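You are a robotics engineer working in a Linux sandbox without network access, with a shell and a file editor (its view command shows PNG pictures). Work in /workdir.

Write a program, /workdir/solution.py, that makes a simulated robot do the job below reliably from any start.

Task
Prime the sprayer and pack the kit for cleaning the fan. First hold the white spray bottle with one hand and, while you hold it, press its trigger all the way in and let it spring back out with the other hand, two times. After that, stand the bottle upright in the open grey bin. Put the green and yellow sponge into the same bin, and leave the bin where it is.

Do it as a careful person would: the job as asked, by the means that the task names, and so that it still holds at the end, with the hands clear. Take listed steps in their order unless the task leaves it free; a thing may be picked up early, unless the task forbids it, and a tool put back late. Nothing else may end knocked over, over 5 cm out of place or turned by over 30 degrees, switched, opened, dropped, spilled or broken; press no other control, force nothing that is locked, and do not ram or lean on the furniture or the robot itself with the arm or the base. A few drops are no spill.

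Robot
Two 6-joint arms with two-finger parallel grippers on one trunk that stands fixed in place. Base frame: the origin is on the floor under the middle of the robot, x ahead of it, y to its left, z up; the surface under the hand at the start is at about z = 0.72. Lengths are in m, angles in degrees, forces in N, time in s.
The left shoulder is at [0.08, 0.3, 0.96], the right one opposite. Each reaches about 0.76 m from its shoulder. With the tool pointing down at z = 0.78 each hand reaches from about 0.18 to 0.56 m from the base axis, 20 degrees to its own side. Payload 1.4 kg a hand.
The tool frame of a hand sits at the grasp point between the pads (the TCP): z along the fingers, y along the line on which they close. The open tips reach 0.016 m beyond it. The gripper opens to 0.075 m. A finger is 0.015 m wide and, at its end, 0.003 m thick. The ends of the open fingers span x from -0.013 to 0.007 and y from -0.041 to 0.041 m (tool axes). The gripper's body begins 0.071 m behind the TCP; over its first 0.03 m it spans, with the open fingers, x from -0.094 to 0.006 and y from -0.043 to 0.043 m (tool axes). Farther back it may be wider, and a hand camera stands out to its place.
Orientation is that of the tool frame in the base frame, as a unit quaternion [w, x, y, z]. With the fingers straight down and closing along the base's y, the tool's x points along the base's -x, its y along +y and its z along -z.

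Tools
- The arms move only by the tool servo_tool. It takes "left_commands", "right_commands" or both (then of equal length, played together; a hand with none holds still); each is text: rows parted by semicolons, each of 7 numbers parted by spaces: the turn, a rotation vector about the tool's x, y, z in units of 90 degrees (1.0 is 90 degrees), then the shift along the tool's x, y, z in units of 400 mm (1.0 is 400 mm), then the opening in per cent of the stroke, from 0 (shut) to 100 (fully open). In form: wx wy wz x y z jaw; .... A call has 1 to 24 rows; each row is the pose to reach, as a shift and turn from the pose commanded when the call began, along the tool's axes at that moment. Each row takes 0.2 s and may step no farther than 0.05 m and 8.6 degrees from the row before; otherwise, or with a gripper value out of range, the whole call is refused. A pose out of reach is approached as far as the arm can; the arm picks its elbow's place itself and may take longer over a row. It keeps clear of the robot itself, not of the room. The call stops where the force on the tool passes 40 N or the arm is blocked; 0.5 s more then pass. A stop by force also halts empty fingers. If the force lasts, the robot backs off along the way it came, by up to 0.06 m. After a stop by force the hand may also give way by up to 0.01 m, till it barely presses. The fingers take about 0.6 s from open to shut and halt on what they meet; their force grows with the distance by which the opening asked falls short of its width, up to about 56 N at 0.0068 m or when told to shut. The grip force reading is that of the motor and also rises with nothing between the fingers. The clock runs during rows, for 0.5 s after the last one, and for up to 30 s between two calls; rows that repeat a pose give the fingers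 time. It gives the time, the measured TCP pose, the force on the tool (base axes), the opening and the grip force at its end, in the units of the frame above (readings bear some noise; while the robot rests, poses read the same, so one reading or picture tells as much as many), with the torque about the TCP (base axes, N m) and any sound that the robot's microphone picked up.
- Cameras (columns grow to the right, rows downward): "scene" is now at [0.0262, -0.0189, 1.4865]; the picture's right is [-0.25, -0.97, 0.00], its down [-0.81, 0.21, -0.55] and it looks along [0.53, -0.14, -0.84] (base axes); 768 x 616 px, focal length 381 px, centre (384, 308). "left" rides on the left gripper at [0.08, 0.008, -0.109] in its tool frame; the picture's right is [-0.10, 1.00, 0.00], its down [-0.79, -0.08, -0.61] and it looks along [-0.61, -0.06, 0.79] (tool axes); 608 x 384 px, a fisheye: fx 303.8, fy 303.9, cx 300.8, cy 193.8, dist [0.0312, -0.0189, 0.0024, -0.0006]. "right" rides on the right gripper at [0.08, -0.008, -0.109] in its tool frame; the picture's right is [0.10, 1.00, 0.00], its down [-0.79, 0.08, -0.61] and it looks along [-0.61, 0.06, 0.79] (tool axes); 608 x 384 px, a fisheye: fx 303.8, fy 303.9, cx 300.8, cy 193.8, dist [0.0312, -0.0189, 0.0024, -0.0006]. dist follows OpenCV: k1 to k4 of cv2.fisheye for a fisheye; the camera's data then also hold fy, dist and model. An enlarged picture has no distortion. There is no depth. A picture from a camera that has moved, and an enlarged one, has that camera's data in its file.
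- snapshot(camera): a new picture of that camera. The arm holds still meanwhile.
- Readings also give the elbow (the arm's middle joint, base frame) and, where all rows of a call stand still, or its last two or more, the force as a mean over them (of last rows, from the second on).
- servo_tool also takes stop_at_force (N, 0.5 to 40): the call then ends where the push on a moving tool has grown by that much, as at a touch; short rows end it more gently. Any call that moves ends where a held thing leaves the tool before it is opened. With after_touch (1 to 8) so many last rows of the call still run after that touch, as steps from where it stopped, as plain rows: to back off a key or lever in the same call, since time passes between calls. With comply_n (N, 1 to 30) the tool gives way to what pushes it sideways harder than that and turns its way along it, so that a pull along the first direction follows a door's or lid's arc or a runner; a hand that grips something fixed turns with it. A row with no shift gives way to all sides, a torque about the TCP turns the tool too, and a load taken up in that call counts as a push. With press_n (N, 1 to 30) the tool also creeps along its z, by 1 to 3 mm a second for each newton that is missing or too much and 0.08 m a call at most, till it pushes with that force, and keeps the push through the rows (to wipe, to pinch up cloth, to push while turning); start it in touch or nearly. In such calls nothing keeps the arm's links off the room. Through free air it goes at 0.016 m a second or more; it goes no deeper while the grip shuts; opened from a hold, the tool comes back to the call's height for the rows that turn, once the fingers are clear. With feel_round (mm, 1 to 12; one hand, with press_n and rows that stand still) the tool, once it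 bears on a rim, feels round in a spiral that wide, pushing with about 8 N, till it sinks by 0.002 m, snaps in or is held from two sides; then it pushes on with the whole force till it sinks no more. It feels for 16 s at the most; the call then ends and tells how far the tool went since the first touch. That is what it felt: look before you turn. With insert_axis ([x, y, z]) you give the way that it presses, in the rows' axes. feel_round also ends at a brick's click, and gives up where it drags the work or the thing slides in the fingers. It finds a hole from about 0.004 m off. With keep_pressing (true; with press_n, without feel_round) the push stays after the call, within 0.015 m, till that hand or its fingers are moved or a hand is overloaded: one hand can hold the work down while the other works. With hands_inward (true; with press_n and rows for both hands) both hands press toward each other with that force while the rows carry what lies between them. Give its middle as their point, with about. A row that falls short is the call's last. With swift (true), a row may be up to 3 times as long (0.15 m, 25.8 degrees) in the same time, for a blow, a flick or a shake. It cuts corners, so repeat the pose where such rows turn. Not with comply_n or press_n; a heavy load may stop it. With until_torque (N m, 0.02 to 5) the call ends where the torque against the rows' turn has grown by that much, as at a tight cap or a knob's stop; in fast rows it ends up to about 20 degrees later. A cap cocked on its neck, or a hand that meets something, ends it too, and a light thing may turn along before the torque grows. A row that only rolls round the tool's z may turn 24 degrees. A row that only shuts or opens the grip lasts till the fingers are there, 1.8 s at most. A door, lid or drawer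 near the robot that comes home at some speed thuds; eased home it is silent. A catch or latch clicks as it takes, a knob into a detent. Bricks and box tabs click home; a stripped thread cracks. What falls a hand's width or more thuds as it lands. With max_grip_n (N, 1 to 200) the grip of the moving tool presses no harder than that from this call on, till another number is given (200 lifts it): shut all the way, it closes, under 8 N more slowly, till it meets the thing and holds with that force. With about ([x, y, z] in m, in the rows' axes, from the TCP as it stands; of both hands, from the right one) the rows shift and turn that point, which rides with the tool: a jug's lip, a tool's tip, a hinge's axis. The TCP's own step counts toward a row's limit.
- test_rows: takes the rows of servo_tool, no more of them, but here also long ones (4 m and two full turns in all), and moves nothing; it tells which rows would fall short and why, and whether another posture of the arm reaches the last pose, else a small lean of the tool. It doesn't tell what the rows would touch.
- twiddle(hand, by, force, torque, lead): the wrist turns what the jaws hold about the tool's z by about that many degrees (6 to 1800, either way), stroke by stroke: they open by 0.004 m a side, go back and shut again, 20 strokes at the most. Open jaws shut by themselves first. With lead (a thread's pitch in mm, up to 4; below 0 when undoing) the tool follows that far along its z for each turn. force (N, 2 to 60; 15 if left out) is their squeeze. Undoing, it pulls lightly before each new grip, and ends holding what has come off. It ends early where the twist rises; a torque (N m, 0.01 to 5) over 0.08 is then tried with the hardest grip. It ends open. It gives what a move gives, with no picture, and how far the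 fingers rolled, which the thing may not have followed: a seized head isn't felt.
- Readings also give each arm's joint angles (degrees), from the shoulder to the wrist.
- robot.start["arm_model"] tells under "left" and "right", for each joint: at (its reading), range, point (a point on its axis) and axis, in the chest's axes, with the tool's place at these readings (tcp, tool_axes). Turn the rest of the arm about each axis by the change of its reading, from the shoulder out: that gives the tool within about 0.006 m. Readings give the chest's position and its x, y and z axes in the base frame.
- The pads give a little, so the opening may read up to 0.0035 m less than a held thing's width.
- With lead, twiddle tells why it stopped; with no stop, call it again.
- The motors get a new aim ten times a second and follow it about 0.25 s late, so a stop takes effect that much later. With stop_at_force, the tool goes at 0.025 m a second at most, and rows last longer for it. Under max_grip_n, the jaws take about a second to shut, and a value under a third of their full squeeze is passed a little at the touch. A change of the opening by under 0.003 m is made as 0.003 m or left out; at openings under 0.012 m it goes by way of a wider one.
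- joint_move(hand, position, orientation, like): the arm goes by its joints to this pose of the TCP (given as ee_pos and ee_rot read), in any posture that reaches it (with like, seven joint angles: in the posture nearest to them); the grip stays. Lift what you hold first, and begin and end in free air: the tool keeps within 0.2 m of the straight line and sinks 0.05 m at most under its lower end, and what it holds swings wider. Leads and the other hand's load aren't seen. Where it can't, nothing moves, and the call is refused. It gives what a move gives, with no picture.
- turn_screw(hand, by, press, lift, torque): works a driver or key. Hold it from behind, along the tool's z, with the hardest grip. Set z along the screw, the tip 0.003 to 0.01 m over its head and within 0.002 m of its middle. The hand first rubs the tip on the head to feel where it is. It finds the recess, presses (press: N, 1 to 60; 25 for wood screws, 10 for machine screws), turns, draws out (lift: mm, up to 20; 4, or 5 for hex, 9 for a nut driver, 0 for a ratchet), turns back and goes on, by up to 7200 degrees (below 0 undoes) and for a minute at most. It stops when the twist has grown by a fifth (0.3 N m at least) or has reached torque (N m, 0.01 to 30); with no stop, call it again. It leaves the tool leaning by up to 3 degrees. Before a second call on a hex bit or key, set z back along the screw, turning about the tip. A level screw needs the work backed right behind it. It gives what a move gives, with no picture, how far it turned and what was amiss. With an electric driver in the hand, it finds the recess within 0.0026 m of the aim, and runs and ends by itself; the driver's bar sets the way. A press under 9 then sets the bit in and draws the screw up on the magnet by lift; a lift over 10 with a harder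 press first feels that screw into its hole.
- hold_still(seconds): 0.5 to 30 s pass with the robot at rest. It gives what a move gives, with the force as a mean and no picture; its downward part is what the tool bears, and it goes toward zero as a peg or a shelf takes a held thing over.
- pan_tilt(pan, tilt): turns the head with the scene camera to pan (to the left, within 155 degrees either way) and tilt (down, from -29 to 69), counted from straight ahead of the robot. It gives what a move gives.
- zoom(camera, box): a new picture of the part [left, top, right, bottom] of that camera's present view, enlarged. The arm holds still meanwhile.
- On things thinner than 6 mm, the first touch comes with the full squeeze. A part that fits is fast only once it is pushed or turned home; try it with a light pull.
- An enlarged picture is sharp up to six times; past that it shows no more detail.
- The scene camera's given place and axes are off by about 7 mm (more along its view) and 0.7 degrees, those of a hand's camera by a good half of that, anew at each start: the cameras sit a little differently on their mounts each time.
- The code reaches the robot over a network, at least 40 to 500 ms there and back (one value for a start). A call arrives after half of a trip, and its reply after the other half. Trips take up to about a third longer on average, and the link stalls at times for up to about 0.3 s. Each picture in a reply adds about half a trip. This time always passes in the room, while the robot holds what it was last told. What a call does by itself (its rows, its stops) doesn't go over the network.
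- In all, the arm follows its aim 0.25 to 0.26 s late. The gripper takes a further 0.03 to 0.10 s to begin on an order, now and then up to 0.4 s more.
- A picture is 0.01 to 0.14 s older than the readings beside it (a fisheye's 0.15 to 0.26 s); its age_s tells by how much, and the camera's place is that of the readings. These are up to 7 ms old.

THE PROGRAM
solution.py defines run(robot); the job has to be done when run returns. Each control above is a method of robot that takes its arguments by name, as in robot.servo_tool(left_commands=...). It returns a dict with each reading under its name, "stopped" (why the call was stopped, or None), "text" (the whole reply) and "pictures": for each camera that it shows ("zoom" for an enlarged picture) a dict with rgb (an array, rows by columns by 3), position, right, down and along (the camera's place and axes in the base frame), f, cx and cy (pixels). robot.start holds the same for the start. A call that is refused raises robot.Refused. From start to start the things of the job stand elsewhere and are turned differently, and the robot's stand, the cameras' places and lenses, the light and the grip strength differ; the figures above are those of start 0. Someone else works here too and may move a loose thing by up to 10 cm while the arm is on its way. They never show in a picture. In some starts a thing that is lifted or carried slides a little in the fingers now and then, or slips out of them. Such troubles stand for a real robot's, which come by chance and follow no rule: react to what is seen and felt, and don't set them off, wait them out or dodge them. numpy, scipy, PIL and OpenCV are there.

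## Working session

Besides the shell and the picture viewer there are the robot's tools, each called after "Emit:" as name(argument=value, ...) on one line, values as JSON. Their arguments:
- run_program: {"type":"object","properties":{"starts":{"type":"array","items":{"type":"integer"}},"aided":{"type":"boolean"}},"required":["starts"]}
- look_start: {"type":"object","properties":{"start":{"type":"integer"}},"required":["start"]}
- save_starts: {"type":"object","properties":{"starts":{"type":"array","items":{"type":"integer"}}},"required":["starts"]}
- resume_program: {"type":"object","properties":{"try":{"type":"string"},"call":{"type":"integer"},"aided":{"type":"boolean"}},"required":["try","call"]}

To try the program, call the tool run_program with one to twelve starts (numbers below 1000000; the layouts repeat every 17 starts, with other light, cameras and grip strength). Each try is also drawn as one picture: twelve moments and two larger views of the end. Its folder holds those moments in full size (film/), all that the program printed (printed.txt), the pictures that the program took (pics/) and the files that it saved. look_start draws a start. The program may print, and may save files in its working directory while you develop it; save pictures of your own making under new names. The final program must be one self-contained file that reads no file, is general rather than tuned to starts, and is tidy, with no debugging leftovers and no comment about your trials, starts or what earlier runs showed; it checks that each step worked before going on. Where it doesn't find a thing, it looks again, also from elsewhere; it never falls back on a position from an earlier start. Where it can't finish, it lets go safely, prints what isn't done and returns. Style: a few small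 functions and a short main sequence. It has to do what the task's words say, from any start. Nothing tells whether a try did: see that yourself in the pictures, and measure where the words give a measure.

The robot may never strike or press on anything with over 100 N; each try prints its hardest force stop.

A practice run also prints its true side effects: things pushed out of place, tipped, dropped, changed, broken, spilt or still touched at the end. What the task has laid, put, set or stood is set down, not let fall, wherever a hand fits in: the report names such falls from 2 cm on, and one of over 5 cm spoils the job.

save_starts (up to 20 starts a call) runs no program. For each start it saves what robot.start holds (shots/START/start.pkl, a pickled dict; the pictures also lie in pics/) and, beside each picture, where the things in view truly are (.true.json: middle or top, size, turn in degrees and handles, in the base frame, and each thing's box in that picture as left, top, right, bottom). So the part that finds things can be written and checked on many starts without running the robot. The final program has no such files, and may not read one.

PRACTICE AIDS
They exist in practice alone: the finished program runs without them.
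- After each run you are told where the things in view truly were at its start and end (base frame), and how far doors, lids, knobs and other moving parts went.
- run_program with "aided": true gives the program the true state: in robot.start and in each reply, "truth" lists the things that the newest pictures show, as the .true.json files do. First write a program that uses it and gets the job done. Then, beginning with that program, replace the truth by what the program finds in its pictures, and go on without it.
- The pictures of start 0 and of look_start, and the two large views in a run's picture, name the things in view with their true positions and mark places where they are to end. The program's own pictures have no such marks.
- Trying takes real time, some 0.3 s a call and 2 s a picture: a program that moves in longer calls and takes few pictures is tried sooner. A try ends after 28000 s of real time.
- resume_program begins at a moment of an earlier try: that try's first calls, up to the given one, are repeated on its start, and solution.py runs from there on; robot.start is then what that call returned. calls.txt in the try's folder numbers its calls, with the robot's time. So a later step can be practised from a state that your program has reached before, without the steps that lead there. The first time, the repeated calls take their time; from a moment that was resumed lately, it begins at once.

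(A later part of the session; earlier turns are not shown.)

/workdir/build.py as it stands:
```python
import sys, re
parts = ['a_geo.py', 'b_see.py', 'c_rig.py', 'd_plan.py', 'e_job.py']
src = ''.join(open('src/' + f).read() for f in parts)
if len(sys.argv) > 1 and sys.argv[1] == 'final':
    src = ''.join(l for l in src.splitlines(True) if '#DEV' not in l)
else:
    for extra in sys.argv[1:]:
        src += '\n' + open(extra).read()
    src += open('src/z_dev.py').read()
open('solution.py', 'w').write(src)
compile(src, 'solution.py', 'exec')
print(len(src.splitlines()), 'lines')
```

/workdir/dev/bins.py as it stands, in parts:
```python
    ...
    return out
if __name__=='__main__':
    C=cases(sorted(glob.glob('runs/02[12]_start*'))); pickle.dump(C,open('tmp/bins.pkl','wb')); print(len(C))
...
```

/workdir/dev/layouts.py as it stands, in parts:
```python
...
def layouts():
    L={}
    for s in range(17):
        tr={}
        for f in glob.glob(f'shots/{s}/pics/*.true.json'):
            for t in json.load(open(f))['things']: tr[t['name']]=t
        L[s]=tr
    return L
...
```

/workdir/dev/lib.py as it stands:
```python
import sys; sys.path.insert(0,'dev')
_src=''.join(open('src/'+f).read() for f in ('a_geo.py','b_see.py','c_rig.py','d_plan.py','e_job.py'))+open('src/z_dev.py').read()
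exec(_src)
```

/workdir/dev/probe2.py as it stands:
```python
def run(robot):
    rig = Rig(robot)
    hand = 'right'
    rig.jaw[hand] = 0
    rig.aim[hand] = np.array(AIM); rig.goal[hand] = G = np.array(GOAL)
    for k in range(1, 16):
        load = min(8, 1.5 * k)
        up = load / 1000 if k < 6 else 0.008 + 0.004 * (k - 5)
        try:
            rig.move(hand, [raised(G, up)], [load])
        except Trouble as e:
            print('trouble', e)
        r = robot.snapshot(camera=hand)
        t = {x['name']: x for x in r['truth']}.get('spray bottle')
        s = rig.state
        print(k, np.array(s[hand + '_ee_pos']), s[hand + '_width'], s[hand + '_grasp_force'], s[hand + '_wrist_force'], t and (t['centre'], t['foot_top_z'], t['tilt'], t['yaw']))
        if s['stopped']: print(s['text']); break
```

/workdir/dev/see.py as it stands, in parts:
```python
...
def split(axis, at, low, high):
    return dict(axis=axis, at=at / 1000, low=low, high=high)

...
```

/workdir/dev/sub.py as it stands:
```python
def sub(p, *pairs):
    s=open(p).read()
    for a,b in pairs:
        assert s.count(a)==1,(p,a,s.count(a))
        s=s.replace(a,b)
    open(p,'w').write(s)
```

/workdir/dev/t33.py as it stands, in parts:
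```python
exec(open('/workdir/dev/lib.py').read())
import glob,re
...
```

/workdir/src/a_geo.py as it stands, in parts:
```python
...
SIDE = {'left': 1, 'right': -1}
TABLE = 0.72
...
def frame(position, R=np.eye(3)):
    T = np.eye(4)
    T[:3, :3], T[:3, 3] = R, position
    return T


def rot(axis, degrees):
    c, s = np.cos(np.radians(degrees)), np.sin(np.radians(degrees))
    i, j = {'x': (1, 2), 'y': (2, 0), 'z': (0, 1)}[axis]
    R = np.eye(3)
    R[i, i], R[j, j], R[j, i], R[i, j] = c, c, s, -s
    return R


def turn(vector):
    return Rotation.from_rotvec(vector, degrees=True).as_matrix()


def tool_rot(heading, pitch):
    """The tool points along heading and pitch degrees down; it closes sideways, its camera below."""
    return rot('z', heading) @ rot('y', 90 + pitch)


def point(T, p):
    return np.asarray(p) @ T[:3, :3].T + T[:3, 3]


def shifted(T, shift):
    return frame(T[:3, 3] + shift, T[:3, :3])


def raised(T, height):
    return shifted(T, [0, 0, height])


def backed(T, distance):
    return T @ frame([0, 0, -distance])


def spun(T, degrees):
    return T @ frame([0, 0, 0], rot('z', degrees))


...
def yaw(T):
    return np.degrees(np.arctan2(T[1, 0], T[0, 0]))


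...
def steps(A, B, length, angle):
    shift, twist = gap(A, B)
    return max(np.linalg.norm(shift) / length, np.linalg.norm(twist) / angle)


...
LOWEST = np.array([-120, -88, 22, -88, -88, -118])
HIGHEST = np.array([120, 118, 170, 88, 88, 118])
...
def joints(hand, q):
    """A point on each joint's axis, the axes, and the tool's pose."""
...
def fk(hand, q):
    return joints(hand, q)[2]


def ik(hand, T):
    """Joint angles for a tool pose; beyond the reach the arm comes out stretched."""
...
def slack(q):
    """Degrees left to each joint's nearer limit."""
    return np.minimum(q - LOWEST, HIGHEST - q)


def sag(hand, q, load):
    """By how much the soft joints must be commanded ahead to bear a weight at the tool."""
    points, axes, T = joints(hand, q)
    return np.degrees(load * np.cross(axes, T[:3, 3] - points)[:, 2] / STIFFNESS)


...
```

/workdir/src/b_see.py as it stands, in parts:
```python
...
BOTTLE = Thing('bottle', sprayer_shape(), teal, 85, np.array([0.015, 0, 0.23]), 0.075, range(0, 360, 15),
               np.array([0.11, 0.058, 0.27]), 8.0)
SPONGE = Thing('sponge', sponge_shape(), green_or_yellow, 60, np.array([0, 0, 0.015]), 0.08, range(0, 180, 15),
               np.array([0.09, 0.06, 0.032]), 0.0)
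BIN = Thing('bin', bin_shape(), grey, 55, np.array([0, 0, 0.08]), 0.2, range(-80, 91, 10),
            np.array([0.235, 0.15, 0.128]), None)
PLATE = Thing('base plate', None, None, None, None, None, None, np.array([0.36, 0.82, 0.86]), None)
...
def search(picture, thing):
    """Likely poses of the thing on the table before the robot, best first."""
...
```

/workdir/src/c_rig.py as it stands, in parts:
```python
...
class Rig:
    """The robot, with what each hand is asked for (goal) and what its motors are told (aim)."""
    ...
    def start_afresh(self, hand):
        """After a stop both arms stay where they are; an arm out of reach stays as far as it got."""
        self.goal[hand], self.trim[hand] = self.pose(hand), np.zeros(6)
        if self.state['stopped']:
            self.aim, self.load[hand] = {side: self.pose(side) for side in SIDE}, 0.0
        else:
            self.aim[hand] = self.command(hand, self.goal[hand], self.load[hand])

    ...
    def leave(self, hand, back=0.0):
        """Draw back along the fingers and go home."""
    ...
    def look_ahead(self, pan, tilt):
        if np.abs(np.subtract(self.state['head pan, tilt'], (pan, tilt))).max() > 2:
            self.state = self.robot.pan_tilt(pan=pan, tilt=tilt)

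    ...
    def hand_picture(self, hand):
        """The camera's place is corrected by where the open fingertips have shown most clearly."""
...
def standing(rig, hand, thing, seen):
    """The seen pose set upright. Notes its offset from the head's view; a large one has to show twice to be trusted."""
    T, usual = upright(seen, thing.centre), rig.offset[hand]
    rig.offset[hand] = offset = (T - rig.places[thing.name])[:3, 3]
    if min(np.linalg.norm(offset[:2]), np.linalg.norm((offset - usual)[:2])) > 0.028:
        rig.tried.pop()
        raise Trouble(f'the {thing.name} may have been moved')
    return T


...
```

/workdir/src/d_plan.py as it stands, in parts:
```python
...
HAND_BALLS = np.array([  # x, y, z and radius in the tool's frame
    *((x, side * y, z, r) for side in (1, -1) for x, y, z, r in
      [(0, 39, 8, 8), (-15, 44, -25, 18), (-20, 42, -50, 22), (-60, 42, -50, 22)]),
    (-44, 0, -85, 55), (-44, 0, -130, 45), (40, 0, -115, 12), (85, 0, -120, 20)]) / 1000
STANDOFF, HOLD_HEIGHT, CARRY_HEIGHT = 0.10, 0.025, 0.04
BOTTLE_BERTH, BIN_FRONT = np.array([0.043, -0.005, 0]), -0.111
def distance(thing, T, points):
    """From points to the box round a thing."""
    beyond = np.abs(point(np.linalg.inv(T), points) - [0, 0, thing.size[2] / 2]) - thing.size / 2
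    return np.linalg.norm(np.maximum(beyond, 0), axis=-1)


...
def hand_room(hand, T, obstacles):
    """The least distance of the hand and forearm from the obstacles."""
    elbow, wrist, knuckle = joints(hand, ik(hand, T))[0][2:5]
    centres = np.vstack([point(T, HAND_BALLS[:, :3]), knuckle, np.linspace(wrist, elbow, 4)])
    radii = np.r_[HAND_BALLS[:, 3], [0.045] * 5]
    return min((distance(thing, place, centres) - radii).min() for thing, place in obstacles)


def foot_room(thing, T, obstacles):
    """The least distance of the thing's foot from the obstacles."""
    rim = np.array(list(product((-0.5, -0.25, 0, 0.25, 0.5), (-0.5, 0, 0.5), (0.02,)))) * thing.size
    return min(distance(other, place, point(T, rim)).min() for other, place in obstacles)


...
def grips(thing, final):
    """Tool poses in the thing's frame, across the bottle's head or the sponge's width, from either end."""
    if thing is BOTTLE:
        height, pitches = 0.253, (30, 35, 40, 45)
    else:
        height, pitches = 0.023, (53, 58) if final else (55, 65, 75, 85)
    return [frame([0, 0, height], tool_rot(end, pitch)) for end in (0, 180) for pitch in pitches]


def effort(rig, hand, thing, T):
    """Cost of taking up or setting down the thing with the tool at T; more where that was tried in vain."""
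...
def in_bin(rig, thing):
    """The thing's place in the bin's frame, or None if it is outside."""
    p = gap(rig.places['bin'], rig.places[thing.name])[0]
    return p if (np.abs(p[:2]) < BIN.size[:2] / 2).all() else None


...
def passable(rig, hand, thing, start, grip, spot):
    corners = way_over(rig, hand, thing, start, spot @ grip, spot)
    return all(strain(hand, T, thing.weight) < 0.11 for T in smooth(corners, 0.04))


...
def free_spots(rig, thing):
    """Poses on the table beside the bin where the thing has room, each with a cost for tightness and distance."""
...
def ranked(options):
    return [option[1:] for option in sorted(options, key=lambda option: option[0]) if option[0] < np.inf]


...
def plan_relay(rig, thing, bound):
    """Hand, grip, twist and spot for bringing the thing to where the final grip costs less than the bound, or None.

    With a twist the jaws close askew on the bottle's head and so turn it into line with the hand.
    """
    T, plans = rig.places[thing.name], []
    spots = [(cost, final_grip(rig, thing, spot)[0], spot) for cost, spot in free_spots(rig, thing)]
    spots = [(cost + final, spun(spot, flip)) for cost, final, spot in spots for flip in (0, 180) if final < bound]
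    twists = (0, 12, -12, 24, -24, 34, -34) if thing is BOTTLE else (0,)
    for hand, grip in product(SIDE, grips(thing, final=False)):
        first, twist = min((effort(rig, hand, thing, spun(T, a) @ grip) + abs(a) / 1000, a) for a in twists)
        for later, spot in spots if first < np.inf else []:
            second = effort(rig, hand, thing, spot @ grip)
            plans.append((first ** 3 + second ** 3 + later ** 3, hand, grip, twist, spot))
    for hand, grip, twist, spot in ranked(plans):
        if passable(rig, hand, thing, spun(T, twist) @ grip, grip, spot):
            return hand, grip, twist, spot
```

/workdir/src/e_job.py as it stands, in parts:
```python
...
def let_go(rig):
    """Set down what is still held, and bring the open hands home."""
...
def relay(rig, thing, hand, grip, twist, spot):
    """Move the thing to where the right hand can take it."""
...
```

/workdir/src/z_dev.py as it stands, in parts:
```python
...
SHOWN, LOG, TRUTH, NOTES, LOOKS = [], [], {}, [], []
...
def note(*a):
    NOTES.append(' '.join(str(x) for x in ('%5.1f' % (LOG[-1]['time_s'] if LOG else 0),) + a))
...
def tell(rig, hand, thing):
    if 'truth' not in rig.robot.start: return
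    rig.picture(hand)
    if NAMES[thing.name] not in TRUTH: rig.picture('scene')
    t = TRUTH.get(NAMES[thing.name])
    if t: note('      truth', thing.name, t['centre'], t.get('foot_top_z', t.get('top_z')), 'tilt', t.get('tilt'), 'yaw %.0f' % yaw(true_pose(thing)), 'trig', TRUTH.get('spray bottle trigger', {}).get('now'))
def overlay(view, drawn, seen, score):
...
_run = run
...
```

```bash
cd /workdir && cat > dev/sim.py <<'EOF'
"""Kinematic stand-in for the robot: checks the planner on random layouts."""
import sys, io, contextlib, time, os
os.environ['OMP_NUM_THREADS'] = os.environ['OPENBLAS_NUM_THREADS'] = '1'
exec(open('/workdir/dev/lib.py').read())
THINGS = {'bottle': BOTTLE, 'sponge': SPONGE, 'bin': BIN}
def layout(seed):
    rng = np.random.default_rng(seed)
    while True:
        o = np.array([rng.choice([.4, .45, .45, .45, .5, .5, .55, .55, .6]), rng.choice([-.34, -.29, -.24, -.19, -.14])])
        b = o + [rng.uniform(-.13, .10), rng.uniform(.34, .55)]
        s = o + [rng.uniform(-.135, .025), rng.uniform(.155, .33)]
        if np.linalg.norm(b - s) > .135 and .31 < b[0] < .63 and .30 < s[0] < .56 and b[1] < .37: break
    P = lambda p, a: frame([*p, TABLE], rot('z', a))
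    return {'bin': P(o, 0), 'bottle': P(b, rng.uniform(-180, 180)), 'sponge': P(s, rng.uniform(0, 180))}, rng
class Fake:
    class Refused(Exception): pass
    def __init__(self, seed):
        self.world, self.rng = layout(seed)
        self.head = np.r_[self.rng.normal(0, .007, 2), 0]
        self.err = {h: np.r_[self.rng.normal(0, .008, 3)] for h in SIDE}   # reading minus truth
        self.cmd = {h: frame([.398, .3 * s, .885], tool_rot(0, 90)) for h, s in SIDE.items()}
        self.at = dict(self.cmd); self.w = {h: .075 for h in SIDE}; self.held = {}; self.room = {}; self.t = 0
        self.start = self.reply()
    def reply(self, **k):
        r = {'stopped': None, 'time_s': self.t, 'head pan, tilt': (5, 56), **k}
        for h in SIDE:
            x, y, z, w = Rotation.from_matrix(self.at[h][:3, :3]).as_quat()
            r.update({h + '_ee_pos': self.at[h][:3, 3], h + '_ee_rot': (w, x, y, z), h + '_width': self.w[h], h + '_grasp_force': 0})
        return r
    def true(self, h): return shifted(self.at[h], -self.err[h])
    def mark(self, key, v):
        if v < self.room.get(key, (1,))[0]: self.room[key] = (v, round(self.t))
    def servo_tool(self, left_commands=None, right_commands=None, max_grip_n=None):
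        h = 'left' if left_commands else 'right'
        base, short = self.cmd[h], {}
        for row in (left_commands or right_commands).split(';'):
            v = np.array(row.split(), float); T = base @ frame(v[3:6] * .4, turn(v[:3] * 90))
            if steps(self.cmd[h], T, .05, 8.6) > 1: raise self.Refused('step too long')
            self.cmd[h] = T; q = ik(h, T); self.t += .2
            qc = np.clip(q, LOWEST - [0, 0, 2, 2, 2, 2], HIGHEST + [0, 0, 2, 2, 2, 2])
            short = {'out of reach': 1} if steps(fk(h, qc), T, .01, 4) > 1 else {}
            self.at[h] = self.follow(h, qc)
            self.jaws(h, v[6]); self.check(h)
        return self.reply(**short)
    def follow(self, h, q):
        if h in self.held and self.held[h][0] == 'bottle':
            for load in np.arange(8, -0.1, -0.5):
                p = q.copy()
                for _ in range(3): p = q - sag(h, p, load)
                T = fk(h, p)
                if (shifted(T, -self.err[h]) @ self.held[h][1])[2, 3] > TABLE - .001: break
            return T
        return fk(h, q)
    def jaws(self, h, jaw):
        if jaw < 50 and self.w[h] > .07:
            self.w[h] = 0
            for name, at in (('bottle', [0, 0, .253]), ('sponge', [0, 0, .02])):
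                if np.linalg.norm(point(self.world[name], at) - self.true(h)[:3, 3]) < .025 and name not in [x[0] for x in self.held.values()]:
                    T = self.world[name]; head = np.degrees(np.arctan2(*self.true(h)[1::-1, 1])) - 90
                    T = spun(T, (head - yaw(T) + 90) % 180 - 90)
                    self.held[h] = name, np.linalg.inv(self.true(h)) @ T; self.w[h] = .024 if name == 'bottle' else .056
            if h == 'left' and self.held.get('right', [0])[0] == 'bottle': self.w[h] = .052
        if jaw > 50:
            self.w[h] = .075
            if h in self.held:
                name = self.held.pop(h)[0]; T = self.world[name]
                self.mark('fall', -(T[2, 3] - TABLE))
                self.world[name] = frame([*T[:2, 3], TABLE], rot('z', yaw(T)))
        if h in self.held: self.world[self.held[h][0]] = self.true(h) @ self.held[h][1]
    def check(self, h):
        T = self.true(h); mine = self.held.get(h, [None])[0]; W = self.world
        elbow, wrist, knuckle = joints(h, ik(h, self.at[h]))[0][2:5]
        balls = np.vstack([point(T, HAND_BALLS[:, :3]), knuckle, np.linspace(wrist, elbow, 4)]); radii = np.r_[HAND_BALLS[:, 3], [.045] * 5]
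        if self.t > 12:
            for name in W:
                aimed = self.target == name or (name == 'bin' and (mine or self.target) and in_bin(self.rig, THINGS[self.target]) is not None) or (name != 'sponge' and self.target == 'sponge' and self.stowing)
                if name != mine and not aimed:
                    if name == 'bottle':
                        p = point(np.linalg.inv(W[name]), balls)
                        d = np.minimum(np.linalg.norm(np.maximum(np.abs(p - [0, 0, .085]) - [.052, .03, .085], 0), axis=1), np.linalg.norm(np.maximum(np.abs(p - [.009, 0, .22]) - [.051, .017, .05], 0), axis=1))
                    else: d = distance(THINGS[name], W[name], balls)
                    self.mark('hand-' + name, (d - radii).min())
            fan = point(W['bin'], [.394, .369, .21])
            p = (balls - fan) @ rot('z', 0); self.mark('hand-fan', (np.hypot(np.maximum(np.hypot(p[:, 1], p[:, 2]) - .2, 0), np.maximum(np.abs(p[:, 0] - .02) - .07, 0)) - radii).min())
            o = 'left' if h == 'right' else 'right'
            e2, w2, k2 = joints(o, ik(o, self.at[o]))[0][2:5]
            b2 = np.vstack([point(self.true(o), HAND_BALLS[:, :3]), k2, np.linspace(w2, e2, 4)])
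            self.mark('arms', (np.linalg.norm(balls[:, None] - b2, axis=-1) - radii[:, None] - radii).min())
        if mine:
            for name in W:
                if name != mine and not (self.stowing and (name != 'sponge')):
                    self.mark(mine + '-' + name, foot_room(THINGS[mine], W[mine], [(THINGS[name], W[name])]))
            if self.stowing and mine == 'bottle':
                rim = np.array(list(product((-.5, 0, .5), (-.5, 0, .5), (0,)))) * BOTTLE.size
                p = point(np.linalg.inv(W['bin']) @ W[mine], rim); low = p[:, 2] < .128
                if low.any(): self.mark('bottle-wall', np.abs((np.abs(p[low, :2]) - [.1175, .075]).max(1)).min())
    target, stowing = None, False
def survey(rig, *needed):
    R = rig.robot; R.rig = rig; R.target, R.stowing = None, False
    rig.places = {n: spun(shifted(T, R.head + np.r_[R.rng.normal(0, .001, 2), 0]), R.rng.normal(0, 1.5)) for n, T in R.world.items()}
    rig.bench = rig.places['bin'] if rig.bench is None else rig.bench
def sight(rig, hand, thing, T):
    R = rig.robot; R.target = thing.name
    seen = shifted(R.world[thing.name], R.err[hand])
    return seen if rig.held else standing(rig, hand, thing, seen)
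def check_bin(rig): rig.robot.stowing = True
_stow_sponge, _stow_bottle = stow_sponge, stow_bottle
def stow_sponge(rig, grip): rig.robot.stowing = True; _stow_sponge(rig, grip)
def stow_bottle(rig, grip): rig.robot.stowing = True; _stow_bottle(rig, grip)
def trigger_seen_off(*a): return False
def tell(*a): pass
def show(*a): pass
Rig.hand_picture = lambda *a: None
def trial(seed, verbose=False):
    NOTES.clear(); LOG.clear(); R = Fake(seed); w0 = dict(R.world); out = io.StringIO(); t = time.time()
    with contextlib.redirect_stdout(out): _run(R)
    if verbose: print('\n'.join(NOTES))
    tr = [n.split('TROUBLE ')[1] for n in NOTES if 'TROUBLE' in n and 'may have' not in n]
    rel = [' '.join(n.split()[2:4]) for n in NOTES if ' relay ' in n]
    lim = {'fall': -.02, 'arms': .005, 'hand-fan': .02}
    tight = {k: (round(1000 * v), t) for k, (v, t) in R.room.items() if v < lim.get(k, .003)}
    P = lambda T: '%.2f %.2f %.0f' % (T[0, 3], T[1, 3], yaw(T))
    return '%d %s | bin %s bottle %s sponge %s | %ds cpu %ds | relays %s | troubles %d %s | tight %s' % (seed, out.getvalue()[:4], P(w0['bin'])[:-2], P(w0['bottle']), P(w0['sponge']), R.t, time.time() - t, ','.join(r[0] + r.split()[1][0] for r in rel), len(tr), sorted(set(tr)), tight)
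if __name__ == '__main__':
    if sys.argv[1] == '-v':
        for s in sys.argv[2:]: print(trial(int(s), True))
    else:
        for s in (range(*map(int, sys.argv[1:])) if sys.argv[1] != '-l' else map(int, sys.argv[2:])): print(trial(s), flush=True)
EOF
timeout 550 python dev/sim.py 0 10
```

```text
0 Done | bin 0.50 -0.14 bottle 0.51 0.35 114 sponge 0.45 0.18 0 | 146s cpu 8s | relays bl,sl | troubles 0 [] | tight {'arms': (-9, 54)}
1 Done | bin 0.50 -0.24 bottle 0.59 0.13 -28 sponge 0.52 -0.03 149 | 115s cpu 6s | relays bl | troubles 0 [] | tight {'arms': (-9, 56)}
2 Done | bin 0.55 -0.29 bottle 0.49 0.22 82 sponge 0.43 -0.03 34 | 111s cpu 7s | relays bl | troubles 0 [] | tight {'arms': (-10, 52)}
3 Done | bin 0.55 -0.34 bottle 0.47 0.17 -24 sponge 0.51 -0.17 86 | 154s cpu 20s | relays bl,bl,sr | troubles 0 [] | tight {'arms': (-9, 65)}
4 Done | bin 0.45 -0.29 bottle 0.50 0.09 145 sponge 0.45 -0.04 86 | 142s cpu 16s | relays bl,sl | troubles 0 [] | tight {'arms': (-9, 50)}
5 Done | bin 0.55 -0.14 bottle 0.61 0.31 -42 sponge 0.46 0.02 74 | 148s cpu 4s | relays bl,sl | troubles 0 [] | tight {'arms': (-11, 54)}
6 Done | bin 0.45 -0.19 bottle 0.48 0.22 -161 sponge 0.42 -0.01 153 | 133s cpu 8s | relays bl | troubles 1 ['the right arm cannot go that way'] | tight {'arms': (-9, 74)}
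7 Done | bin 0.55 -0.29 bottle 0.48 0.10 19 sponge 0.49 -0.05 179 | 92s cpu 1s | relays  | troubles 0 [] | tight {'arms': (-9, 33)}
8 Done | bin 0.55 -0.24 bottle 0.48 0.22 148 sponge 0.51 0.03 27 | 111s cpu 4s | relays bl | troubles 0 [] | tight {'arms': (-10, 50)}
9 Done | bin 0.45 -0.14 bottle 0.39 0.33 150 sponge 0.44 0.14 155 | 164s cpu 12s | relays bl,bl,sl | troubles 0 [] | tight {'arms': (-9, 71), 'bottle-wall': (0, 88)}
```

```bash
cd /workdir && sed -i "s/'arms': .005/'arms': -.014/" dev/sim.py && (python dev/sim.py 10 210 > tmp/sim_a.txt 2>&1 & python dev/sim.py 210 410 > tmp/sim_b.txt 2>&1; wait); cat tmp/sim_a.txt tmp/sim_b.txt | awk '{print $2}' | sort | uniq -c
```

```text
Still running in the background as job /tmp/bash_jobs.1000/336ee060949f (pid 9199).
```

```bash
cd /workdir; cat tmp/sim_a.txt tmp/sim_b.txt | awk '{print $2}' | sort | uniq -c; cat tmp/sim_a.txt tmp/sim_b.txt | grep -v ' Done ' | cut -c1-260 | head -30; echo; cat tmp/sim_a.txt tmp/sim_b.txt | grep -o "'[a-z-]*': (" | sort | uniq -c;  cat tmp/sim_a.txt tmp/sim_b.txt | grep -o "troubles [0-9]*" | sort | uniq -c
```

```text
    341 Done
      8 Not
29 Not  | bin 0.60 -0.34 bottle 0.59 0.11 -173 sponge 0.51 -0.16 71 | 87s cpu 51s | relays bl | troubles 17 ['no hand can take the sponge where it is'] | tight {}
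132 Not  | bin 0.55 -0.34 bottle 0.61 0.16 40 sponge 0.56 -0.04 97 | 110s cpu 11s | relays bl,sr | troubles 18 ['out of reach'] | tight {}
153 Not  | bin 0.55 -0.14 bottle 0.55 0.22 162 sponge 0.55 0.08 69 | 81s cpu 23s | relays bl | troubles 18 ['no hand can take the sponge where it is'] | tight {}
162 Not  | bin 0.50 -0.34 bottle 0.42 0.14 34 sponge 0.50 -0.18 43 | 60s cpu 66s | relays  | troubles 19 ['no hand can take the sponge where it is'] | tight {}
169 Not  | bin 0.45 -0.29 bottle 0.50 0.20 148 sponge 0.43 -0.12 57 | 78s cpu 70s | relays bl | troubles 18 ['no hand can take the sponge where it is'] | tight {}
257 Not  | bin 0.50 -0.29 bottle 0.60 0.18 -32 sponge 0.52 -0.13 80 | 81s cpu 69s | relays bl | troubles 18 ['no hand can take the sponge where it is'] | tight {}
295 Not  | bin 0.45 -0.34 bottle 0.33 0.20 -65 sponge 0.46 -0.15 78 | 61s cpu 67s | relays  | troubles 19 ['no hand can take the sponge where it is'] | tight {}
357 Not  | bin 0.50 -0.29 bottle 0.43 0.08 -106 sponge 0.52 -0.12 52 | 57s cpu 62s | relays  | troubles 19 ['no hand can take the sponge where it is'] | tight {}

    333 troubles 0
      4 troubles 1
      1 troubles 17
      4 troubles 18
      3 troubles 19
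      2 troubles 2
      1 troubles 4
      1 troubles 6
```

```bash
cd /workdir && sleep 240; cat tmp/sim_a.txt tmp/sim_b.txt | wc -l; cat tmp/sim_a.txt tmp/sim_b.txt | grep -v 'troubles 0 .*tight {}' | cut -c1-250
```

```text
400
29 Not  | bin 0.60 -0.34 bottle 0.59 0.11 -173 sponge 0.51 -0.16 71 | 87s cpu 51s | relays bl | troubles 17 ['no hand can take the sponge where it is'] | tight {}
49 Done | bin 0.40 -0.29 bottle 0.41 0.13 -175 sponge 0.36 -0.02 140 | 154s cpu 11s | relays sl | troubles 1 ['the right arm cannot go that way'] | tight {}
80 Done | bin 0.45 -0.29 bottle 0.47 0.21 123 sponge 0.43 -0.11 54 | 138s cpu 33s | relays bl,sr | troubles 6 ['no hand can take the sponge where it is'] | tight {}
132 Not  | bin 0.55 -0.34 bottle 0.61 0.16 40 sponge 0.56 -0.04 97 | 110s cpu 11s | relays bl,sr | troubles 18 ['out of reach'] | tight {}
133 Done | bin 0.50 -0.14 bottle 0.49 0.28 -94 sponge 0.46 0.12 148 | 176s cpu 7s | relays bl,sl | troubles 1 ['the right arm cannot go that way'] | tight {}
137 Done | bin 0.50 -0.14 bottle 0.43 0.29 -9 sponge 0.47 0.10 102 | 178s cpu 8s | relays bl,bl,sl | troubles 1 ['the right arm cannot go that way'] | tight {}
153 Not  | bin 0.55 -0.14 bottle 0.55 0.22 162 sponge 0.55 0.08 69 | 81s cpu 23s | relays bl | troubles 18 ['no hand can take the sponge where it is'] | tight {}
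162 Not  | bin 0.50 -0.34 bottle 0.42 0.14 34 sponge 0.50 -0.18 43 | 60s cpu 66s | relays  | troubles 19 ['no hand can take the sponge where it is'] | tight {}
169 Not  | bin 0.45 -0.29 bottle 0.50 0.20 148 sponge 0.43 -0.12 57 | 78s cpu 70s | relays bl | troubles 18 ['no hand can take the sponge where it is'] | tight {}
209 Done | bin 0.55 -0.29 bottle 0.55 0.19 87 sponge 0.42 -0.11 137 | 132s cpu 11s | relays bl | troubles 1 ['the right arm cannot go that way'] | tight {}
257 Not  | bin 0.50 -0.29 bottle 0.60 0.18 -32 sponge 0.52 -0.13 80 | 81s cpu 69s | relays bl | troubles 18 ['no hand can take the sponge where it is'] | tight {}
261 Done | bin 0.50 -0.29 bottle 0.50 0.24 96 sponge 0.39 -0.00 61 | 151s cpu 11s | relays bl | troubles 2 ['the right arm cannot go that way'] | tight {}
262 Done | bin 0.40 -0.34 bottle 0.35 0.12 9 sponge 0.34 -0.18 144 | 131s cpu 10s | relays sr | troubles 1 ['no hand can take the sponge where it is'] | tight {}
295 Not  | bin 0.45 -0.34 bottle 0.33 0.20 -65 sponge 0.46 -0.15 78 | 61s cpu 67s | relays  | troubles 19 ['no hand can take the sponge where it is'] | tight {}
320 Done | bin 0.45 -0.14 bottle 0.48 0.24 -110 sponge 0.42 0.08 109 | 199s cpu 10s | relays bl,bl,sl | troubles 2 ['the right arm cannot go that way'] | tight {}
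323 Done | bin 0.55 -0.29 bottle 0.61 0.25 75 sponge 0.53 -0.11 109 | 198s cpu 28s | relays bl,sl,sl,sl,sr | troubles 4 ['no hand can take the sponge where it is', 'the left arm cannot go that way'] | tight {}
357 Not  | bin 0.50 -0.29 bottle 0.43 0.08 -106 sponge 0.52 -0.12 52 | 57s cpu 62s | relays  | troubles 19 ['no hand can take the sponge where it is'] | tight {}
409 Done | bin 0.45 -0.29 bottle 0.40 0.05 -160 sponge 0.45 -0.10 61 | 120s cpu 18s | relays sr | troubles 3 ['no hand can take the sponge where it is'] | tight {}
```

```bash
cd /workdir && cat > dev/t34.py <<'EOF'
import sys; sys.argv=['x']
exec(open('/workdir/dev/sim.py').read().replace("if __name__ == '__main__'","if 0"))
for seed in (29,132,153,162,169,257,295,357):
    W,_=layout(seed); S=W['sponge']
    print(seed,'bin',W['bin'][:2,3],'sponge rel',(S-W['bin'])[:2,3],'yaw %.0f'%yaw(S))
    obs=[(BIN,W['bin']),(PLATE,np.eye(4))]; bot=[(BOTTLE,W['bin']@frame(BOTTLE_BERTH))]
    for hand in SIDE:
        for end in (0,180):
            s=''
            for pitch in (45,55,65,75,85,90,95,100):
                T=S@frame([0,0,.023],tool_rot(end,pitch))
                sl=[slack(ik(hand,P)) for P in (T,raised(T,.04),backed(T,STANDOFF),backed(T,.06))]
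                r=[min(hand_room(hand,backed(T,b),o) for b in np.linspace(0,STANDOFF,4)) for o in (obs,bot)]
                s+=' %d:[%3.0f %3.0f j%d r%3.0f %3.0f]'%(pitch,min(x.min() for x in sl[:2]),sl[2].min(),np.argmin(np.min(sl,0)),1000*r[0],min(99,1000*r[1])) if min(x.min() for x in sl[:2])>-6 else ''
            if s: print('  ',hand[0],end,s)
EOF
python dev/t34.py
```

```text
29 bin [ 0.6  -0.34] sponge rel [-0.093  0.178] yaw 71
   r 0  45:[ 49  46 j4 r-10  67] 55:[ 58  55 j5 r -0  76] 65:[ 54  46 j3 r -3  90] 75:[ 44  36 j3 r -8  99] 85:[ 33  23 j3 r -4  99] 90:[ 26  16 j3 r  7  99] 95:[ 19   5 j3 r 19  99] 100:[ 11  -8 j2 r 31  99]
   r 180  85:[ -5  -6 j5 r 13  84] 90:[ -4  -4 j5 r  6  81] 95:[ -2  -1 j5 r -3  74] 100:[ -1   1 j5 r-13  69]
132 bin [ 0.55 -0.34] sponge rel [0.006 0.301] yaw 97
   l 180  45:[ 27  43 j2 r170  99]
   r 0  45:[ 18  15 j2 r -8  43] 55:[  6   6 j2 r 21  63]
153 bin [ 0.55 -0.14] sponge rel [0.002 0.222] yaw 69
   r 0  45:[ 32  57 j2 r-20  20]
162 bin [ 0.5  -0.34] sponge rel [-0.005  0.156] yaw 43
   r 0  45:[ 50  38 j2 r-20  27] 55:[ 59  50 j2 r-20  33] 65:[ 68  62 j3 r-20  48] 75:[ 53  46 j3 r-17  66] 85:[ 37  28 j3 r -3  71] 90:[ 28  17 j3 r  7  71] 95:[ 19   3 j3 r 17  73] 100:[  6  -9 j3 r 27  76]
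169 bin [ 0.45 -0.29] sponge rel [-0.025  0.173] yaw 57
   l 180  45:[  7  -8 j2 r 47  98]
   r 0  45:[ 39  29 j2 r-20  34] 55:[ 48  40 j2 r-20  47] 65:[ 57  53 j2 r-20  58] 75:[ 59  50 j3 r-17  72] 85:[ 45  35 j3 r -0  73] 90:[ 37  27 j3 r 11  78] 95:[ 30  18 j3 r 22  82] 100:[ 22   8 j3 r 33  87]
257 bin [ 0.5  -0.29] sponge rel [0.018 0.163] yaw 80
   r 0  45:[ 47  44 j4 r-20 -45] 55:[ 56  47 j3 r-20 -21] 65:[ 47  39 j3 r-20 -20] 75:[ 38  30 j3 r-20 -18] 85:[ 27  17 j3 r-13  17] 90:[ 20   7 j3 r -4  36] 95:[ 10  -8 j2 r  7  46]
   r 180  75:[ -4  -7 j5 r 13  64] 85:[ -0  -1 j5 r -3  48] 90:[  2   2 j5 r-10  41] 95:[  3   4 j5 r-19  25] 100:[  4   6 j5 r-29   7]
295 bin [ 0.45 -0.34] sponge rel [0.01  0.191] yaw 78
   l 180  45:[ 17  33 j2 r 78  99]
   r 0  45:[ 47  44 j5 r-20 -28] 55:[ 57  49 j5 r-20  -5] 65:[ 58  49 j3 r-20  -6] 75:[ 50  41 j3 r-15  12] 85:[ 41  31 j3 r  4  45] 90:[ 36  26 j3 r 16  64] 95:[ 31  20 j3 r 29  74] 100:[ 26  13 j3 r 41  86]
   r 180  75:[ -6  -9 j5 r 41  92] 85:[ -1  -2 j5 r 25  76] 90:[  1   1 j5 r 18  69] 95:[  2   3 j5 r  9  53] 100:[  4   6 j5 r -1  35]
357 bin [ 0.5  -0.29] sponge rel [0.025 0.174] yaw 52
   r 0  45:[ 63  52 j2 r-20  18] 55:[ 69  65 j2 r-20  23] 65:[ 58  55 j3 r-20  43] 75:[ 42  37 j3 r-10  43] 85:[ 17  12 j3 r  5  53]
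```

```bash
cd /workdir && python dev/sim.py -v 132 | cut -c1-170 | head -24; python dev/sim.py -v 323 320 | grep -v 'final grip' | cut -c1-170
```

```text
  8.8 final grip bottle inf pitch 30
  8.8 relay bottle left pitch 30 twist 0 [0.449 0.099] -90
 36.0 final grip bottle 0.059 pitch 40
 49.6 prime at [ 0.44  -0.149  0.729] -120 [-59.  42. 111. -62.  29.  -0.]
 87.2 final grip sponge 0.019 pitch 58
 87.2 relay sponge right pitch 55 twist 0 [ 0.543 -0.048] -15
 95.6 STOP right out of reach
 95.6 TROUBLE out of reach
 96.4 STOP right out of reach
 96.4 TROUBLE out of reach
 97.2 STOP right out of reach
 97.2 TROUBLE out of reach
 98.0 STOP right out of reach
 98.0 TROUBLE out of reach
 98.8 STOP right out of reach
 98.8 TROUBLE out of reach
 99.6 STOP right out of reach
 99.6 TROUBLE out of reach
100.4 STOP right out of reach
100.4 TROUBLE out of reach
101.2 STOP right out of reach
101.2 TROUBLE out of reach
102.0 STOP right out of reach
102.0 TROUBLE out of reach
  8.8 relay bottle left pitch 30 twist -24 [0.463 0.074] -90
 45.4 prime at [0.478 0.038 0.752] -90 [-49.  28. 129. -67.  49.  -0.]
 83.0 relay sponge left pitch 55 twist 0 [ 0.525 -0.075] 165
 92.0 TROUBLE the left arm cannot go that way
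101.4 relay sponge left pitch 55 twist 0 [ 0.525 -0.075] 165
110.4 TROUBLE the left arm cannot go that way
119.8 TROUBLE no hand can take the sponge where it is
119.8 relay sponge left pitch 55 twist 0 [ 0.525 -0.075] 165
128.8 TROUBLE the left arm cannot go that way
138.2 relay sponge right pitch 75 twist 0 [ 0.525 -0.075] 165
323 Done | bin 0.55 -0.29 bottle 0.61 0.25 75 sponge 0.53 -0.11 109 | 198s cpu 27s | relays bl,sl,sl,sl,sr | troubles 4 ['no hand can take the sponge where it is', 'the l
  8.8 relay bottle left pitch 45 twist -24 [0.376 0.208] -165
 36.2 TROUBLE the right arm cannot go that way
 56.0 TROUBLE the right arm cannot go that way
 66.8 relay bottle left pitch 45 twist 0 [0.345 0.183] -150
 99.2 prime at [0.524 0.042 0.744] -120 [-31.  28. 132. -70.   1.  -0.]
135.0 relay sponge left pitch 65 twist 0 [0.403 0.082] -150
320 Done | bin 0.45 -0.14 bottle 0.48 0.24 -110 sponge 0.42 0.08 109 | 199s cpu 11s | relays bl,bl,sl | troubles 2 ['the right arm cannot go that way'] | tight {}
```

```bash
cd /workdir && python - <<'EOF'
exec(open('dev/sub.py').read())
sub('src/d_plan.py',
("(53, 58) if final else (55, 65, 75, 85)", "(53, 58) if final else (55, 65, 75, 85, 95)"),
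("With a twist the jaws close askew on the bottle's head and so turn it into line with the hand.", "With a twist the jaws close askew on the thing and so turn it into line with the hand."),
("    twists = (0, 12, -12, 24, -24, 34, -34) if thing is BOTTLE else (0,)\n",
 "    twists, toll = ((0, 12, -12, 24, -24, 34, -34), 0.001) if thing is BOTTLE else ((0, 10, -10, 18, -18), 0.003)\n"),
("+ abs(a) / 1000, a)", "+ toll * abs(a), a)"))
sub('dev/sim.py',
("            self.at[h] = self.follow(h, qc)\n","            self.at[h] = self.follow(h, qc); last = qc\n"),
("        return self.reply(**short)","        if short: self.cmd[h] = fk(h, last)\n        return self.reply(**short)"),
("rel = [' '.join(n.split()[2:4]) for n in NOTES if ' relay ' in n]","rel = [n.split()[2][0] + n.split()[3][0] + n.split()[5] + ('' if n.split()[7] == '0' else '~' + n.split()[7]) for n in NOTES if ' relay ' in n]"),
("','.join(r[0] + r.split()[1][0] for r in rel)","','.join(rel)"))
EOF
(python dev/sim.py -l 29 132 153 162 169 80 > tmp/a.txt & python dev/sim.py -l 257 295 357 262 323 409 > tmp/b.txt; wait); cat tmp/a.txt tmp/b.txt | cut -c1-250
```

```text
29 Done | bin 0.60 -0.34 bottle 0.59 0.11 -173 sponge 0.51 -0.16 71 | 148s cpu 13s | relays bl45,sr65~-10 | troubles 0 [] | tight {}
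132 Done | bin 0.55 -0.34 bottle 0.61 0.16 40 sponge 0.56 -0.04 97 | 240s cpu 47s | relays bl30,sr55,sl55,sl55,sr65~-10,sr55,sl55~10 | troubles 5 ['out of reach', 'the right arm cannot go that way'] | tight {}
153 Done | bin 0.55 -0.14 bottle 0.55 0.22 162 sponge 0.55 0.08 69 | 146s cpu 4s | relays bl45,sl55~18 | troubles 0 [] | tight {}
162 Done | bin 0.50 -0.34 bottle 0.42 0.14 34 sponge 0.50 -0.18 43 | 118s cpu 6s | relays sr85~-18 | troubles 0 [] | tight {}
169 Done | bin 0.45 -0.29 bottle 0.50 0.20 148 sponge 0.43 -0.12 57 | 136s cpu 16s | relays bl45,sr85 | troubles 0 [] | tight {}
80 Done | bin 0.45 -0.29 bottle 0.47 0.21 123 sponge 0.43 -0.11 54 | 138s cpu 16s | relays bl45,sr85 | troubles 0 [] | tight {}
257 Done | bin 0.50 -0.29 bottle 0.60 0.18 -32 sponge 0.52 -0.13 80 | 142s cpu 15s | relays bl45,sr75~10 | troubles 0 [] | tight {}
295 Done | bin 0.45 -0.34 bottle 0.33 0.20 -65 sponge 0.46 -0.15 78 | 122s cpu 10s | relays sr85 | troubles 0 [] | tight {}
357 Done | bin 0.50 -0.29 bottle 0.43 0.08 -106 sponge 0.52 -0.12 52 | 117s cpu 6s | relays sr85~-10 | troubles 0 [] | tight {}
262 Done | bin 0.40 -0.34 bottle 0.35 0.12 9 sponge 0.34 -0.18 144 | 139s cpu 10s | relays sr85 | troubles 0 [] | tight {}
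323 Done | bin 0.55 -0.29 bottle 0.61 0.25 75 sponge 0.53 -0.11 109 | 182s cpu 26s | relays bl30~-24,sl55,sl55,sl55~10 | troubles 2 ['the left arm cannot go that way'] | tight {}
409 Done | bin 0.45 -0.29 bottle 0.40 0.05 -160 sponge 0.45 -0.10 61 | 118s cpu 7s | relays sr85 | troubles 0 [] | tight {}
```

```bash
cd /workdir && cat > dev/twist.py <<'EOF'
def run(robot):
    rig = Rig(robot)
    for hand in SIDE:
        rig.leave(hand); rig.hand_picture(hand)
    for pitch, twist in ((55, 18), (95, 0), (85, -18), (55, -18), (65, 10), (95, -10), (75, 18)):
        try:
            let_go(rig); survey(rig, SPONGE); rig.tried.clear()
            T = rig.places['sponge']
            opts = [(effort(rig, h, SPONGE, spun(T, twist) @ g), h, g) for h in SIDE for e in (0, 180) for g in [frame([0, 0, .023], tool_rot(e, pitch))]]
            c, h, g = min(opts, key=lambda o: o[0])
            if c == np.inf: note('skip', pitch, twist); continue
            spots = [(cost + effort(rig, h, SPONGE, spun(s, f) @ g) + 0.05 * np.linalg.norm((s - T)[:2, 3]) + 0.1 * abs(s[0, 3] - 0.42), spun(s, f)) for cost, s in free_spots(rig, SPONGE) for f in (0, 180)]
            spot = next(s for s, in ranked(spots) if passable(rig, h, SPONGE, spun(T, twist) @ g, g, s))
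            note('CASE', pitch, twist, h); tell(rig, h, SPONGE)
            relay(rig, SPONGE, h, g, twist, spot)
        except Trouble as e:
            note('TROUBLE', e)
    let_go(rig)
EOF
python - <<'EOF'
exec(open('dev/sub.py').read())
sub('dev/twist.py',("            note('CASE', pitch, twist, h); tell(rig, h, SPONGE)\n","            note('CASE', pitch, twist, h); tell(rig, h, SPONGE)\n"))
EOF
python build.py dev/twist.py
```

```text
1157 lines
```

Emit:
run_program(starts=[13,14,9,76], aided=true)

```text
start 13: the program ran to its end; ended at 366 s after 189 calls; force stops 0; side effects: none; picture: runs/046_start13/film.png
truly, at the start (base frame, m): spray bottle middle [0.412, 0.256, 0.855], turned 132.0 degrees; spray bottle trigger middle [0.436, 0.229, 0.945], turned to -0.0 degrees (shut 0.0, open 20.0); parts bin middle [0.449, -0.29, 0.784], turned -90.0 degrees; sponge middle [0.334, -0.118, 0.736]; pivot nut middle [0.65, 0.071, 0.723], turned -70.0 degrees; pivot bolt middle [0.633, 0.039, 0.725], turned -93.0 degrees; speed knob middle [0.626, 0.0, 0.737], turned -50.0 degrees; swing cord toggle middle [0.711, -0.25, 0.725], turned -98.0 degrees; cross-head screwdriver middle [0.775, -0.194, 0.733], turned 93.0 degrees; mains cord middle [0.75, -0.229, 0.732]; front guard middle [0.843, 0.079, 0.93], turned 18.0 degrees; fan rotor middle [0.865, 0.078, 0.899], turned to 0.0 degrees (shut 0.0, open 360.0)
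truly, at the end (base frame, m): spray bottle middle [0.412, 0.256, 0.855], turned 132.0 degrees; spray bottle trigger middle [0.436, 0.229, 0.945], turned to -0.0 degrees (shut 0.0, open 20.0); parts bin middle [0.449, -0.29, 0.784], turned -90.0 degrees; sponge middle [0.398, -0.089, 0.736]
truly, parts that move: spray bottle trigger turns from 0 (shut) to 20 (open) degrees: -0 at the start, -0 to -0 on the way, -0 at the end; fan rotor turns from 0 (shut) to 360 (open) degrees: 0 at the start, 0 to 0 on the way, 0 at the end

start 14: the program ran to its end; ended at 277 s after 182 calls; force stops 0; side effects: none; picture: runs/046_start14/film.png
truly, at the start (base frame, m): spray bottle middle [0.464, 0.108, 0.855], turned 46.0 degrees; spray bottle trigger middle [0.439, 0.082, 0.945], turned to -0.0 degrees (shut 0.0, open 20.0); parts bin middle [0.449, -0.24, 0.784], turned -90.0 degrees; sponge middle [0.318, -0.081, 0.736]; pivot nut middle [0.65, 0.121, 0.723], turned -70.0 degrees; pivot bolt middle [0.633, 0.089, 0.725], turned -93.0 degrees; swing cord toggle middle [0.711, -0.2, 0.725], turned -98.0 degrees; speed knob middle [0.626, 0.05, 0.737], turned -50.0 degrees; cross-head screwdriver middle [0.775, -0.144, 0.733], turned 93.0 degrees; mains cord middle [0.75, -0.179, 0.732]
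truly, at the end (base frame, m): spray bottle middle [0.464, 0.108, 0.855], turned 46.0 degrees; spray bottle trigger middle [0.439, 0.082, 0.945], turned to -0.0 degrees (shut 0.0, open 20.0); parts bin middle [0.449, -0.24, 0.784], turned -90.0 degrees; sponge middle [0.408, -0.04, 0.753]
truly, parts that move: spray bottle trigger turns from 0 (shut) to 20 (open) degrees: -0 at the start, -0 to -0 on the way, -0 at the end

start 9: the program ran to its end; ended at 127 s after 75 calls; force stops 0; side effects: none; picture: runs/046_start9/film.png
truly, at the start (base frame, m): spray bottle middle [0.382, 0.317, 0.855], turned -71.0 degrees; spray bottle trigger middle [0.37, 0.352, 0.945], turned to -0.0 degrees (shut 0.0, open 20.0); parts bin middle [0.449, -0.14, 0.784], turned -90.0 degrees; sponge middle [0.37, 0.018, 0.736]; pivot nut middle [0.65, 0.221, 0.723], turned -70.0 degrees; pivot bolt middle [0.633, 0.189, 0.725], turned -93.0 degrees; speed knob middle [0.626, 0.15, 0.737], turned -50.0 degrees; front guard middle [0.843, 0.229, 0.93], turned 18.0 degrees; fan rotor middle [0.865, 0.228, 0.899], turned to 0.0 degrees (shut 0.0, open 360.0); cross-head screwdriver middle [0.775, -0.044, 0.733], turned 93.0 degrees
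truly, at the end (base frame, m): spray bottle middle [0.382, 0.317, 0.855], turned -71.0 degrees; spray bottle trigger middle [0.37, 0.352, 0.945], turned to -0.0 degrees (shut 0.0, open 20.0); parts bin middle [0.449, -0.14, 0.784], turned -90.0 degrees; sponge middle [0.418, 0.012, 0.753]
truly, parts that move: spray bottle trigger turns from 0 (shut) to 20 (open) degrees: -0 at the start, -0 to -0 on the way, -0 at the end; fan rotor turns from 0 (shut) to 360 (open) degrees: 0 at the start, 0 to 0 on the way, 0 at the end

start 76: the program ran to its end; ended at 160 s after 126 calls; force stops 0; side effects: none; picture: runs/046_start76/film.png
truly, at the start (base frame, m): spray bottle middle [0.511, 0.343, 0.855], turned 68.0 degrees; spray bottle trigger middle [0.497, 0.309, 0.945], turned to -0.0 degrees (shut 0.0, open 20.0); parts bin middle [0.449, -0.19, 0.784], turned -90.0 degrees; sponge middle [0.352, 0.034, 0.736]; swing cord toggle middle [0.711, -0.15, 0.725], turned -98.0 degrees; pivot bolt middle [0.633, 0.139, 0.725], turned -93.0 degrees; pivot nut middle [0.65, 0.171, 0.723], turned -70.0 degrees; speed knob middle [0.626, 0.1, 0.737], turned -50.0 degrees; cross-head screwdriver middle [0.775, -0.094, 0.733], turned 93.0 degrees; mains cord middle [0.75, -0.129, 0.732]
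truly, at the end (base frame, m): spray bottle middle [0.511, 0.343, 0.855], turned 68.0 degrees; spray bottle trigger middle [0.497, 0.309, 0.945], turned to -0.0 degrees (shut 0.0, open 20.0); parts bin middle [0.449, -0.19, 0.784], turned -90.0 degrees; sponge middle [0.436, 0.006, 0.753]
truly, parts that move: spray bottle trigger turns from 0 (shut) to 20 (open) degrees: -0 at the start, -0 to -0 on the way, -0 at the end
```

```bash
cd /workdir && cat > dev/t35.py <<'EOF'
import sys,re
for d in sys.argv[1:]:
    print('==',d); out=''
    N=open(d+'/notes.txt').read().splitlines()
    for i,l in enumerate(N):
        w=l.split()
        if w[1] in('CASE','skip','TROUBLE','CLINGS'):
            if w[1] in('CASE','skip'): print(out); out=''
            out+=' '.join(w[1:])[:50]+' :'
        if w[1]=='truth' and w[2]=='sponge':
            p=N[i-1].split()[1]; z=re.search(r'([\d.]+)\] (\S+) tilt',l); 
            wd=re.search(r' w (\S+)',N[i-1])
            out+=' %s z%s/%s y%s%s'%(p[:4],z[1][2:],z[2][2:],re.search(r'yaw (\S+)',l)[1],' w'+wd[1][2:] if p=='shut' else '')
    print(out)
EOF
python dev/t35.py runs/046_* | cut -c1-260
```

```text
== runs/046_start13

CASE 55 18 left : CASE z736/752 y-111 shut z736/752 y-100 w0578 carr z764/78 y-97 down z736/752 y-96 ease z736/752 y-96 open z736/752 y-98 rise z736/752 y-98 open z736/752 y-98
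CASE 95 0 right : CASE z736/752 y-98 shut z736/752 y-98 w0581 carr z765/783 y-164 down z737/754 y-164 ease z738/755 y-164 open z736/752 y-163 rise z736/752 y-163 open z736/752 y-163
CASE 85 -18 right : CASE z736/752 y-163 shut z739/761 y-168 w0574 carr z764/787 y-152 down z74/764 y-153 ease z742/766 y-152 open z736/752 y-153 rise z736/752 y-153 open z736/752 y-153
skip 55 -18 :
CASE 65 10 right : CASE z736/752 y-153 shut z736/752 y-149 w0585 carr z763/779 y-172 down z736/752 y-171 ease z737/753 y-171 open z736/752 y-172 rise z736/752 y-172 open z736/752 y-172
CASE 95 -10 right : CASE z736/752 y-172 shut z736/752 y-179 w0581 carr z763/779 y-175 down z736/752 y-175 ease z738/754 y-174 open z736/752 y-172 rise z736/752 y-172 open z736/752 y-172
CASE 75 18 right : CASE z736/752 y-172 shut z74/762 y-167 w0578 carr z763/788 y-161 down z739/761 y-161 ease z742/765 y-160 open z736/752 y-159 rise z736/752 y-158 open z736/752 y-158
== runs/046_start14

CASE 55 18 left : CASE z736/752 y104 shut z736/752 y114 w0579 carr z757/776 y-160 down z737/755 y-160 ease z738/756 y-160 open z736/752 y-163 rise z736/752 y-140 open z736/752 y-140
CASE 95 0 left : CASE z736/752 y-140 shut z736/752 y-140 w0582 carr z765/782 y-151 down z737/753 y-151 ease z737/753 y-151 open z736/752 y-151 rise z736/752 y-151 open z736/752 y-151
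CASE 85 -18 right : CASE z736/752 y-151 shut z74/762 y-156 w0586 carr z766/791 y177 down z741/763 y177 ease z743/766 y177 open z742/765 y177 rise z736/752 y153 open z736/752 y153
CASE 55 -18 left : CASE z736/752 y153 shut z736/753 y145 w0586 carr z759/777 y-172 down z736/754 y-172 ease z737/755 y-172 open z736/752 y-169 rise z736/752 y-169 open z736/752 y-169
CASE 65 10 right : CASE z736/752 y-169 shut z753/785 y-158 w0282 carr z777/811 y164 down z752/785 y164 ease z753/787 y164 open z753/785 y164 rise z753/785 y164 open z753/785 y167TROUBLE the sponge is not to be seen standing on t :TROUBLE the sponge is not to b
== runs/046_start76

skip 55 18 :
CASE 95 0 right : CASE z736/752 y156 shut z736/752 y157 w0585 carr z772/788 y166 down z738/754 y165 ease z739/755 y165 open z736/752 y165 rise z736/752 y165 open z736/752 y165
CASE 85 -18 right : CASE z736/752 y165 shut z753/785 y146 w0282 carr z784/821 y179 down z754/79 y179 ease z755/79 y178 open z753/785 y174 rise z753/785 y174 open z753/785 y179TROUBLE the sponge is not to be seen standing on t :TROUBLE the sponge is not to be s
== runs/046_start9

CASE 55 18 left : CASE z736/752 y-151 shut z753/785 y-131 w028 carr z789/823 y-102 down z757/791 y-102 ease z76/792 y-101 open z753/785 y-95 rise z753/785 y-95 open z753/785 y-95
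skip 95 0 :
skip 85 -18 :
CASE 55 -18 left : CASE z753/785 y-95TROUBLE the sponge may have been moved :
CASE 65 10 left : CASE z753/785 y-95TROUBLE the sponge may have been moved :
skip 95 -10 :
skip 75 18 :
```

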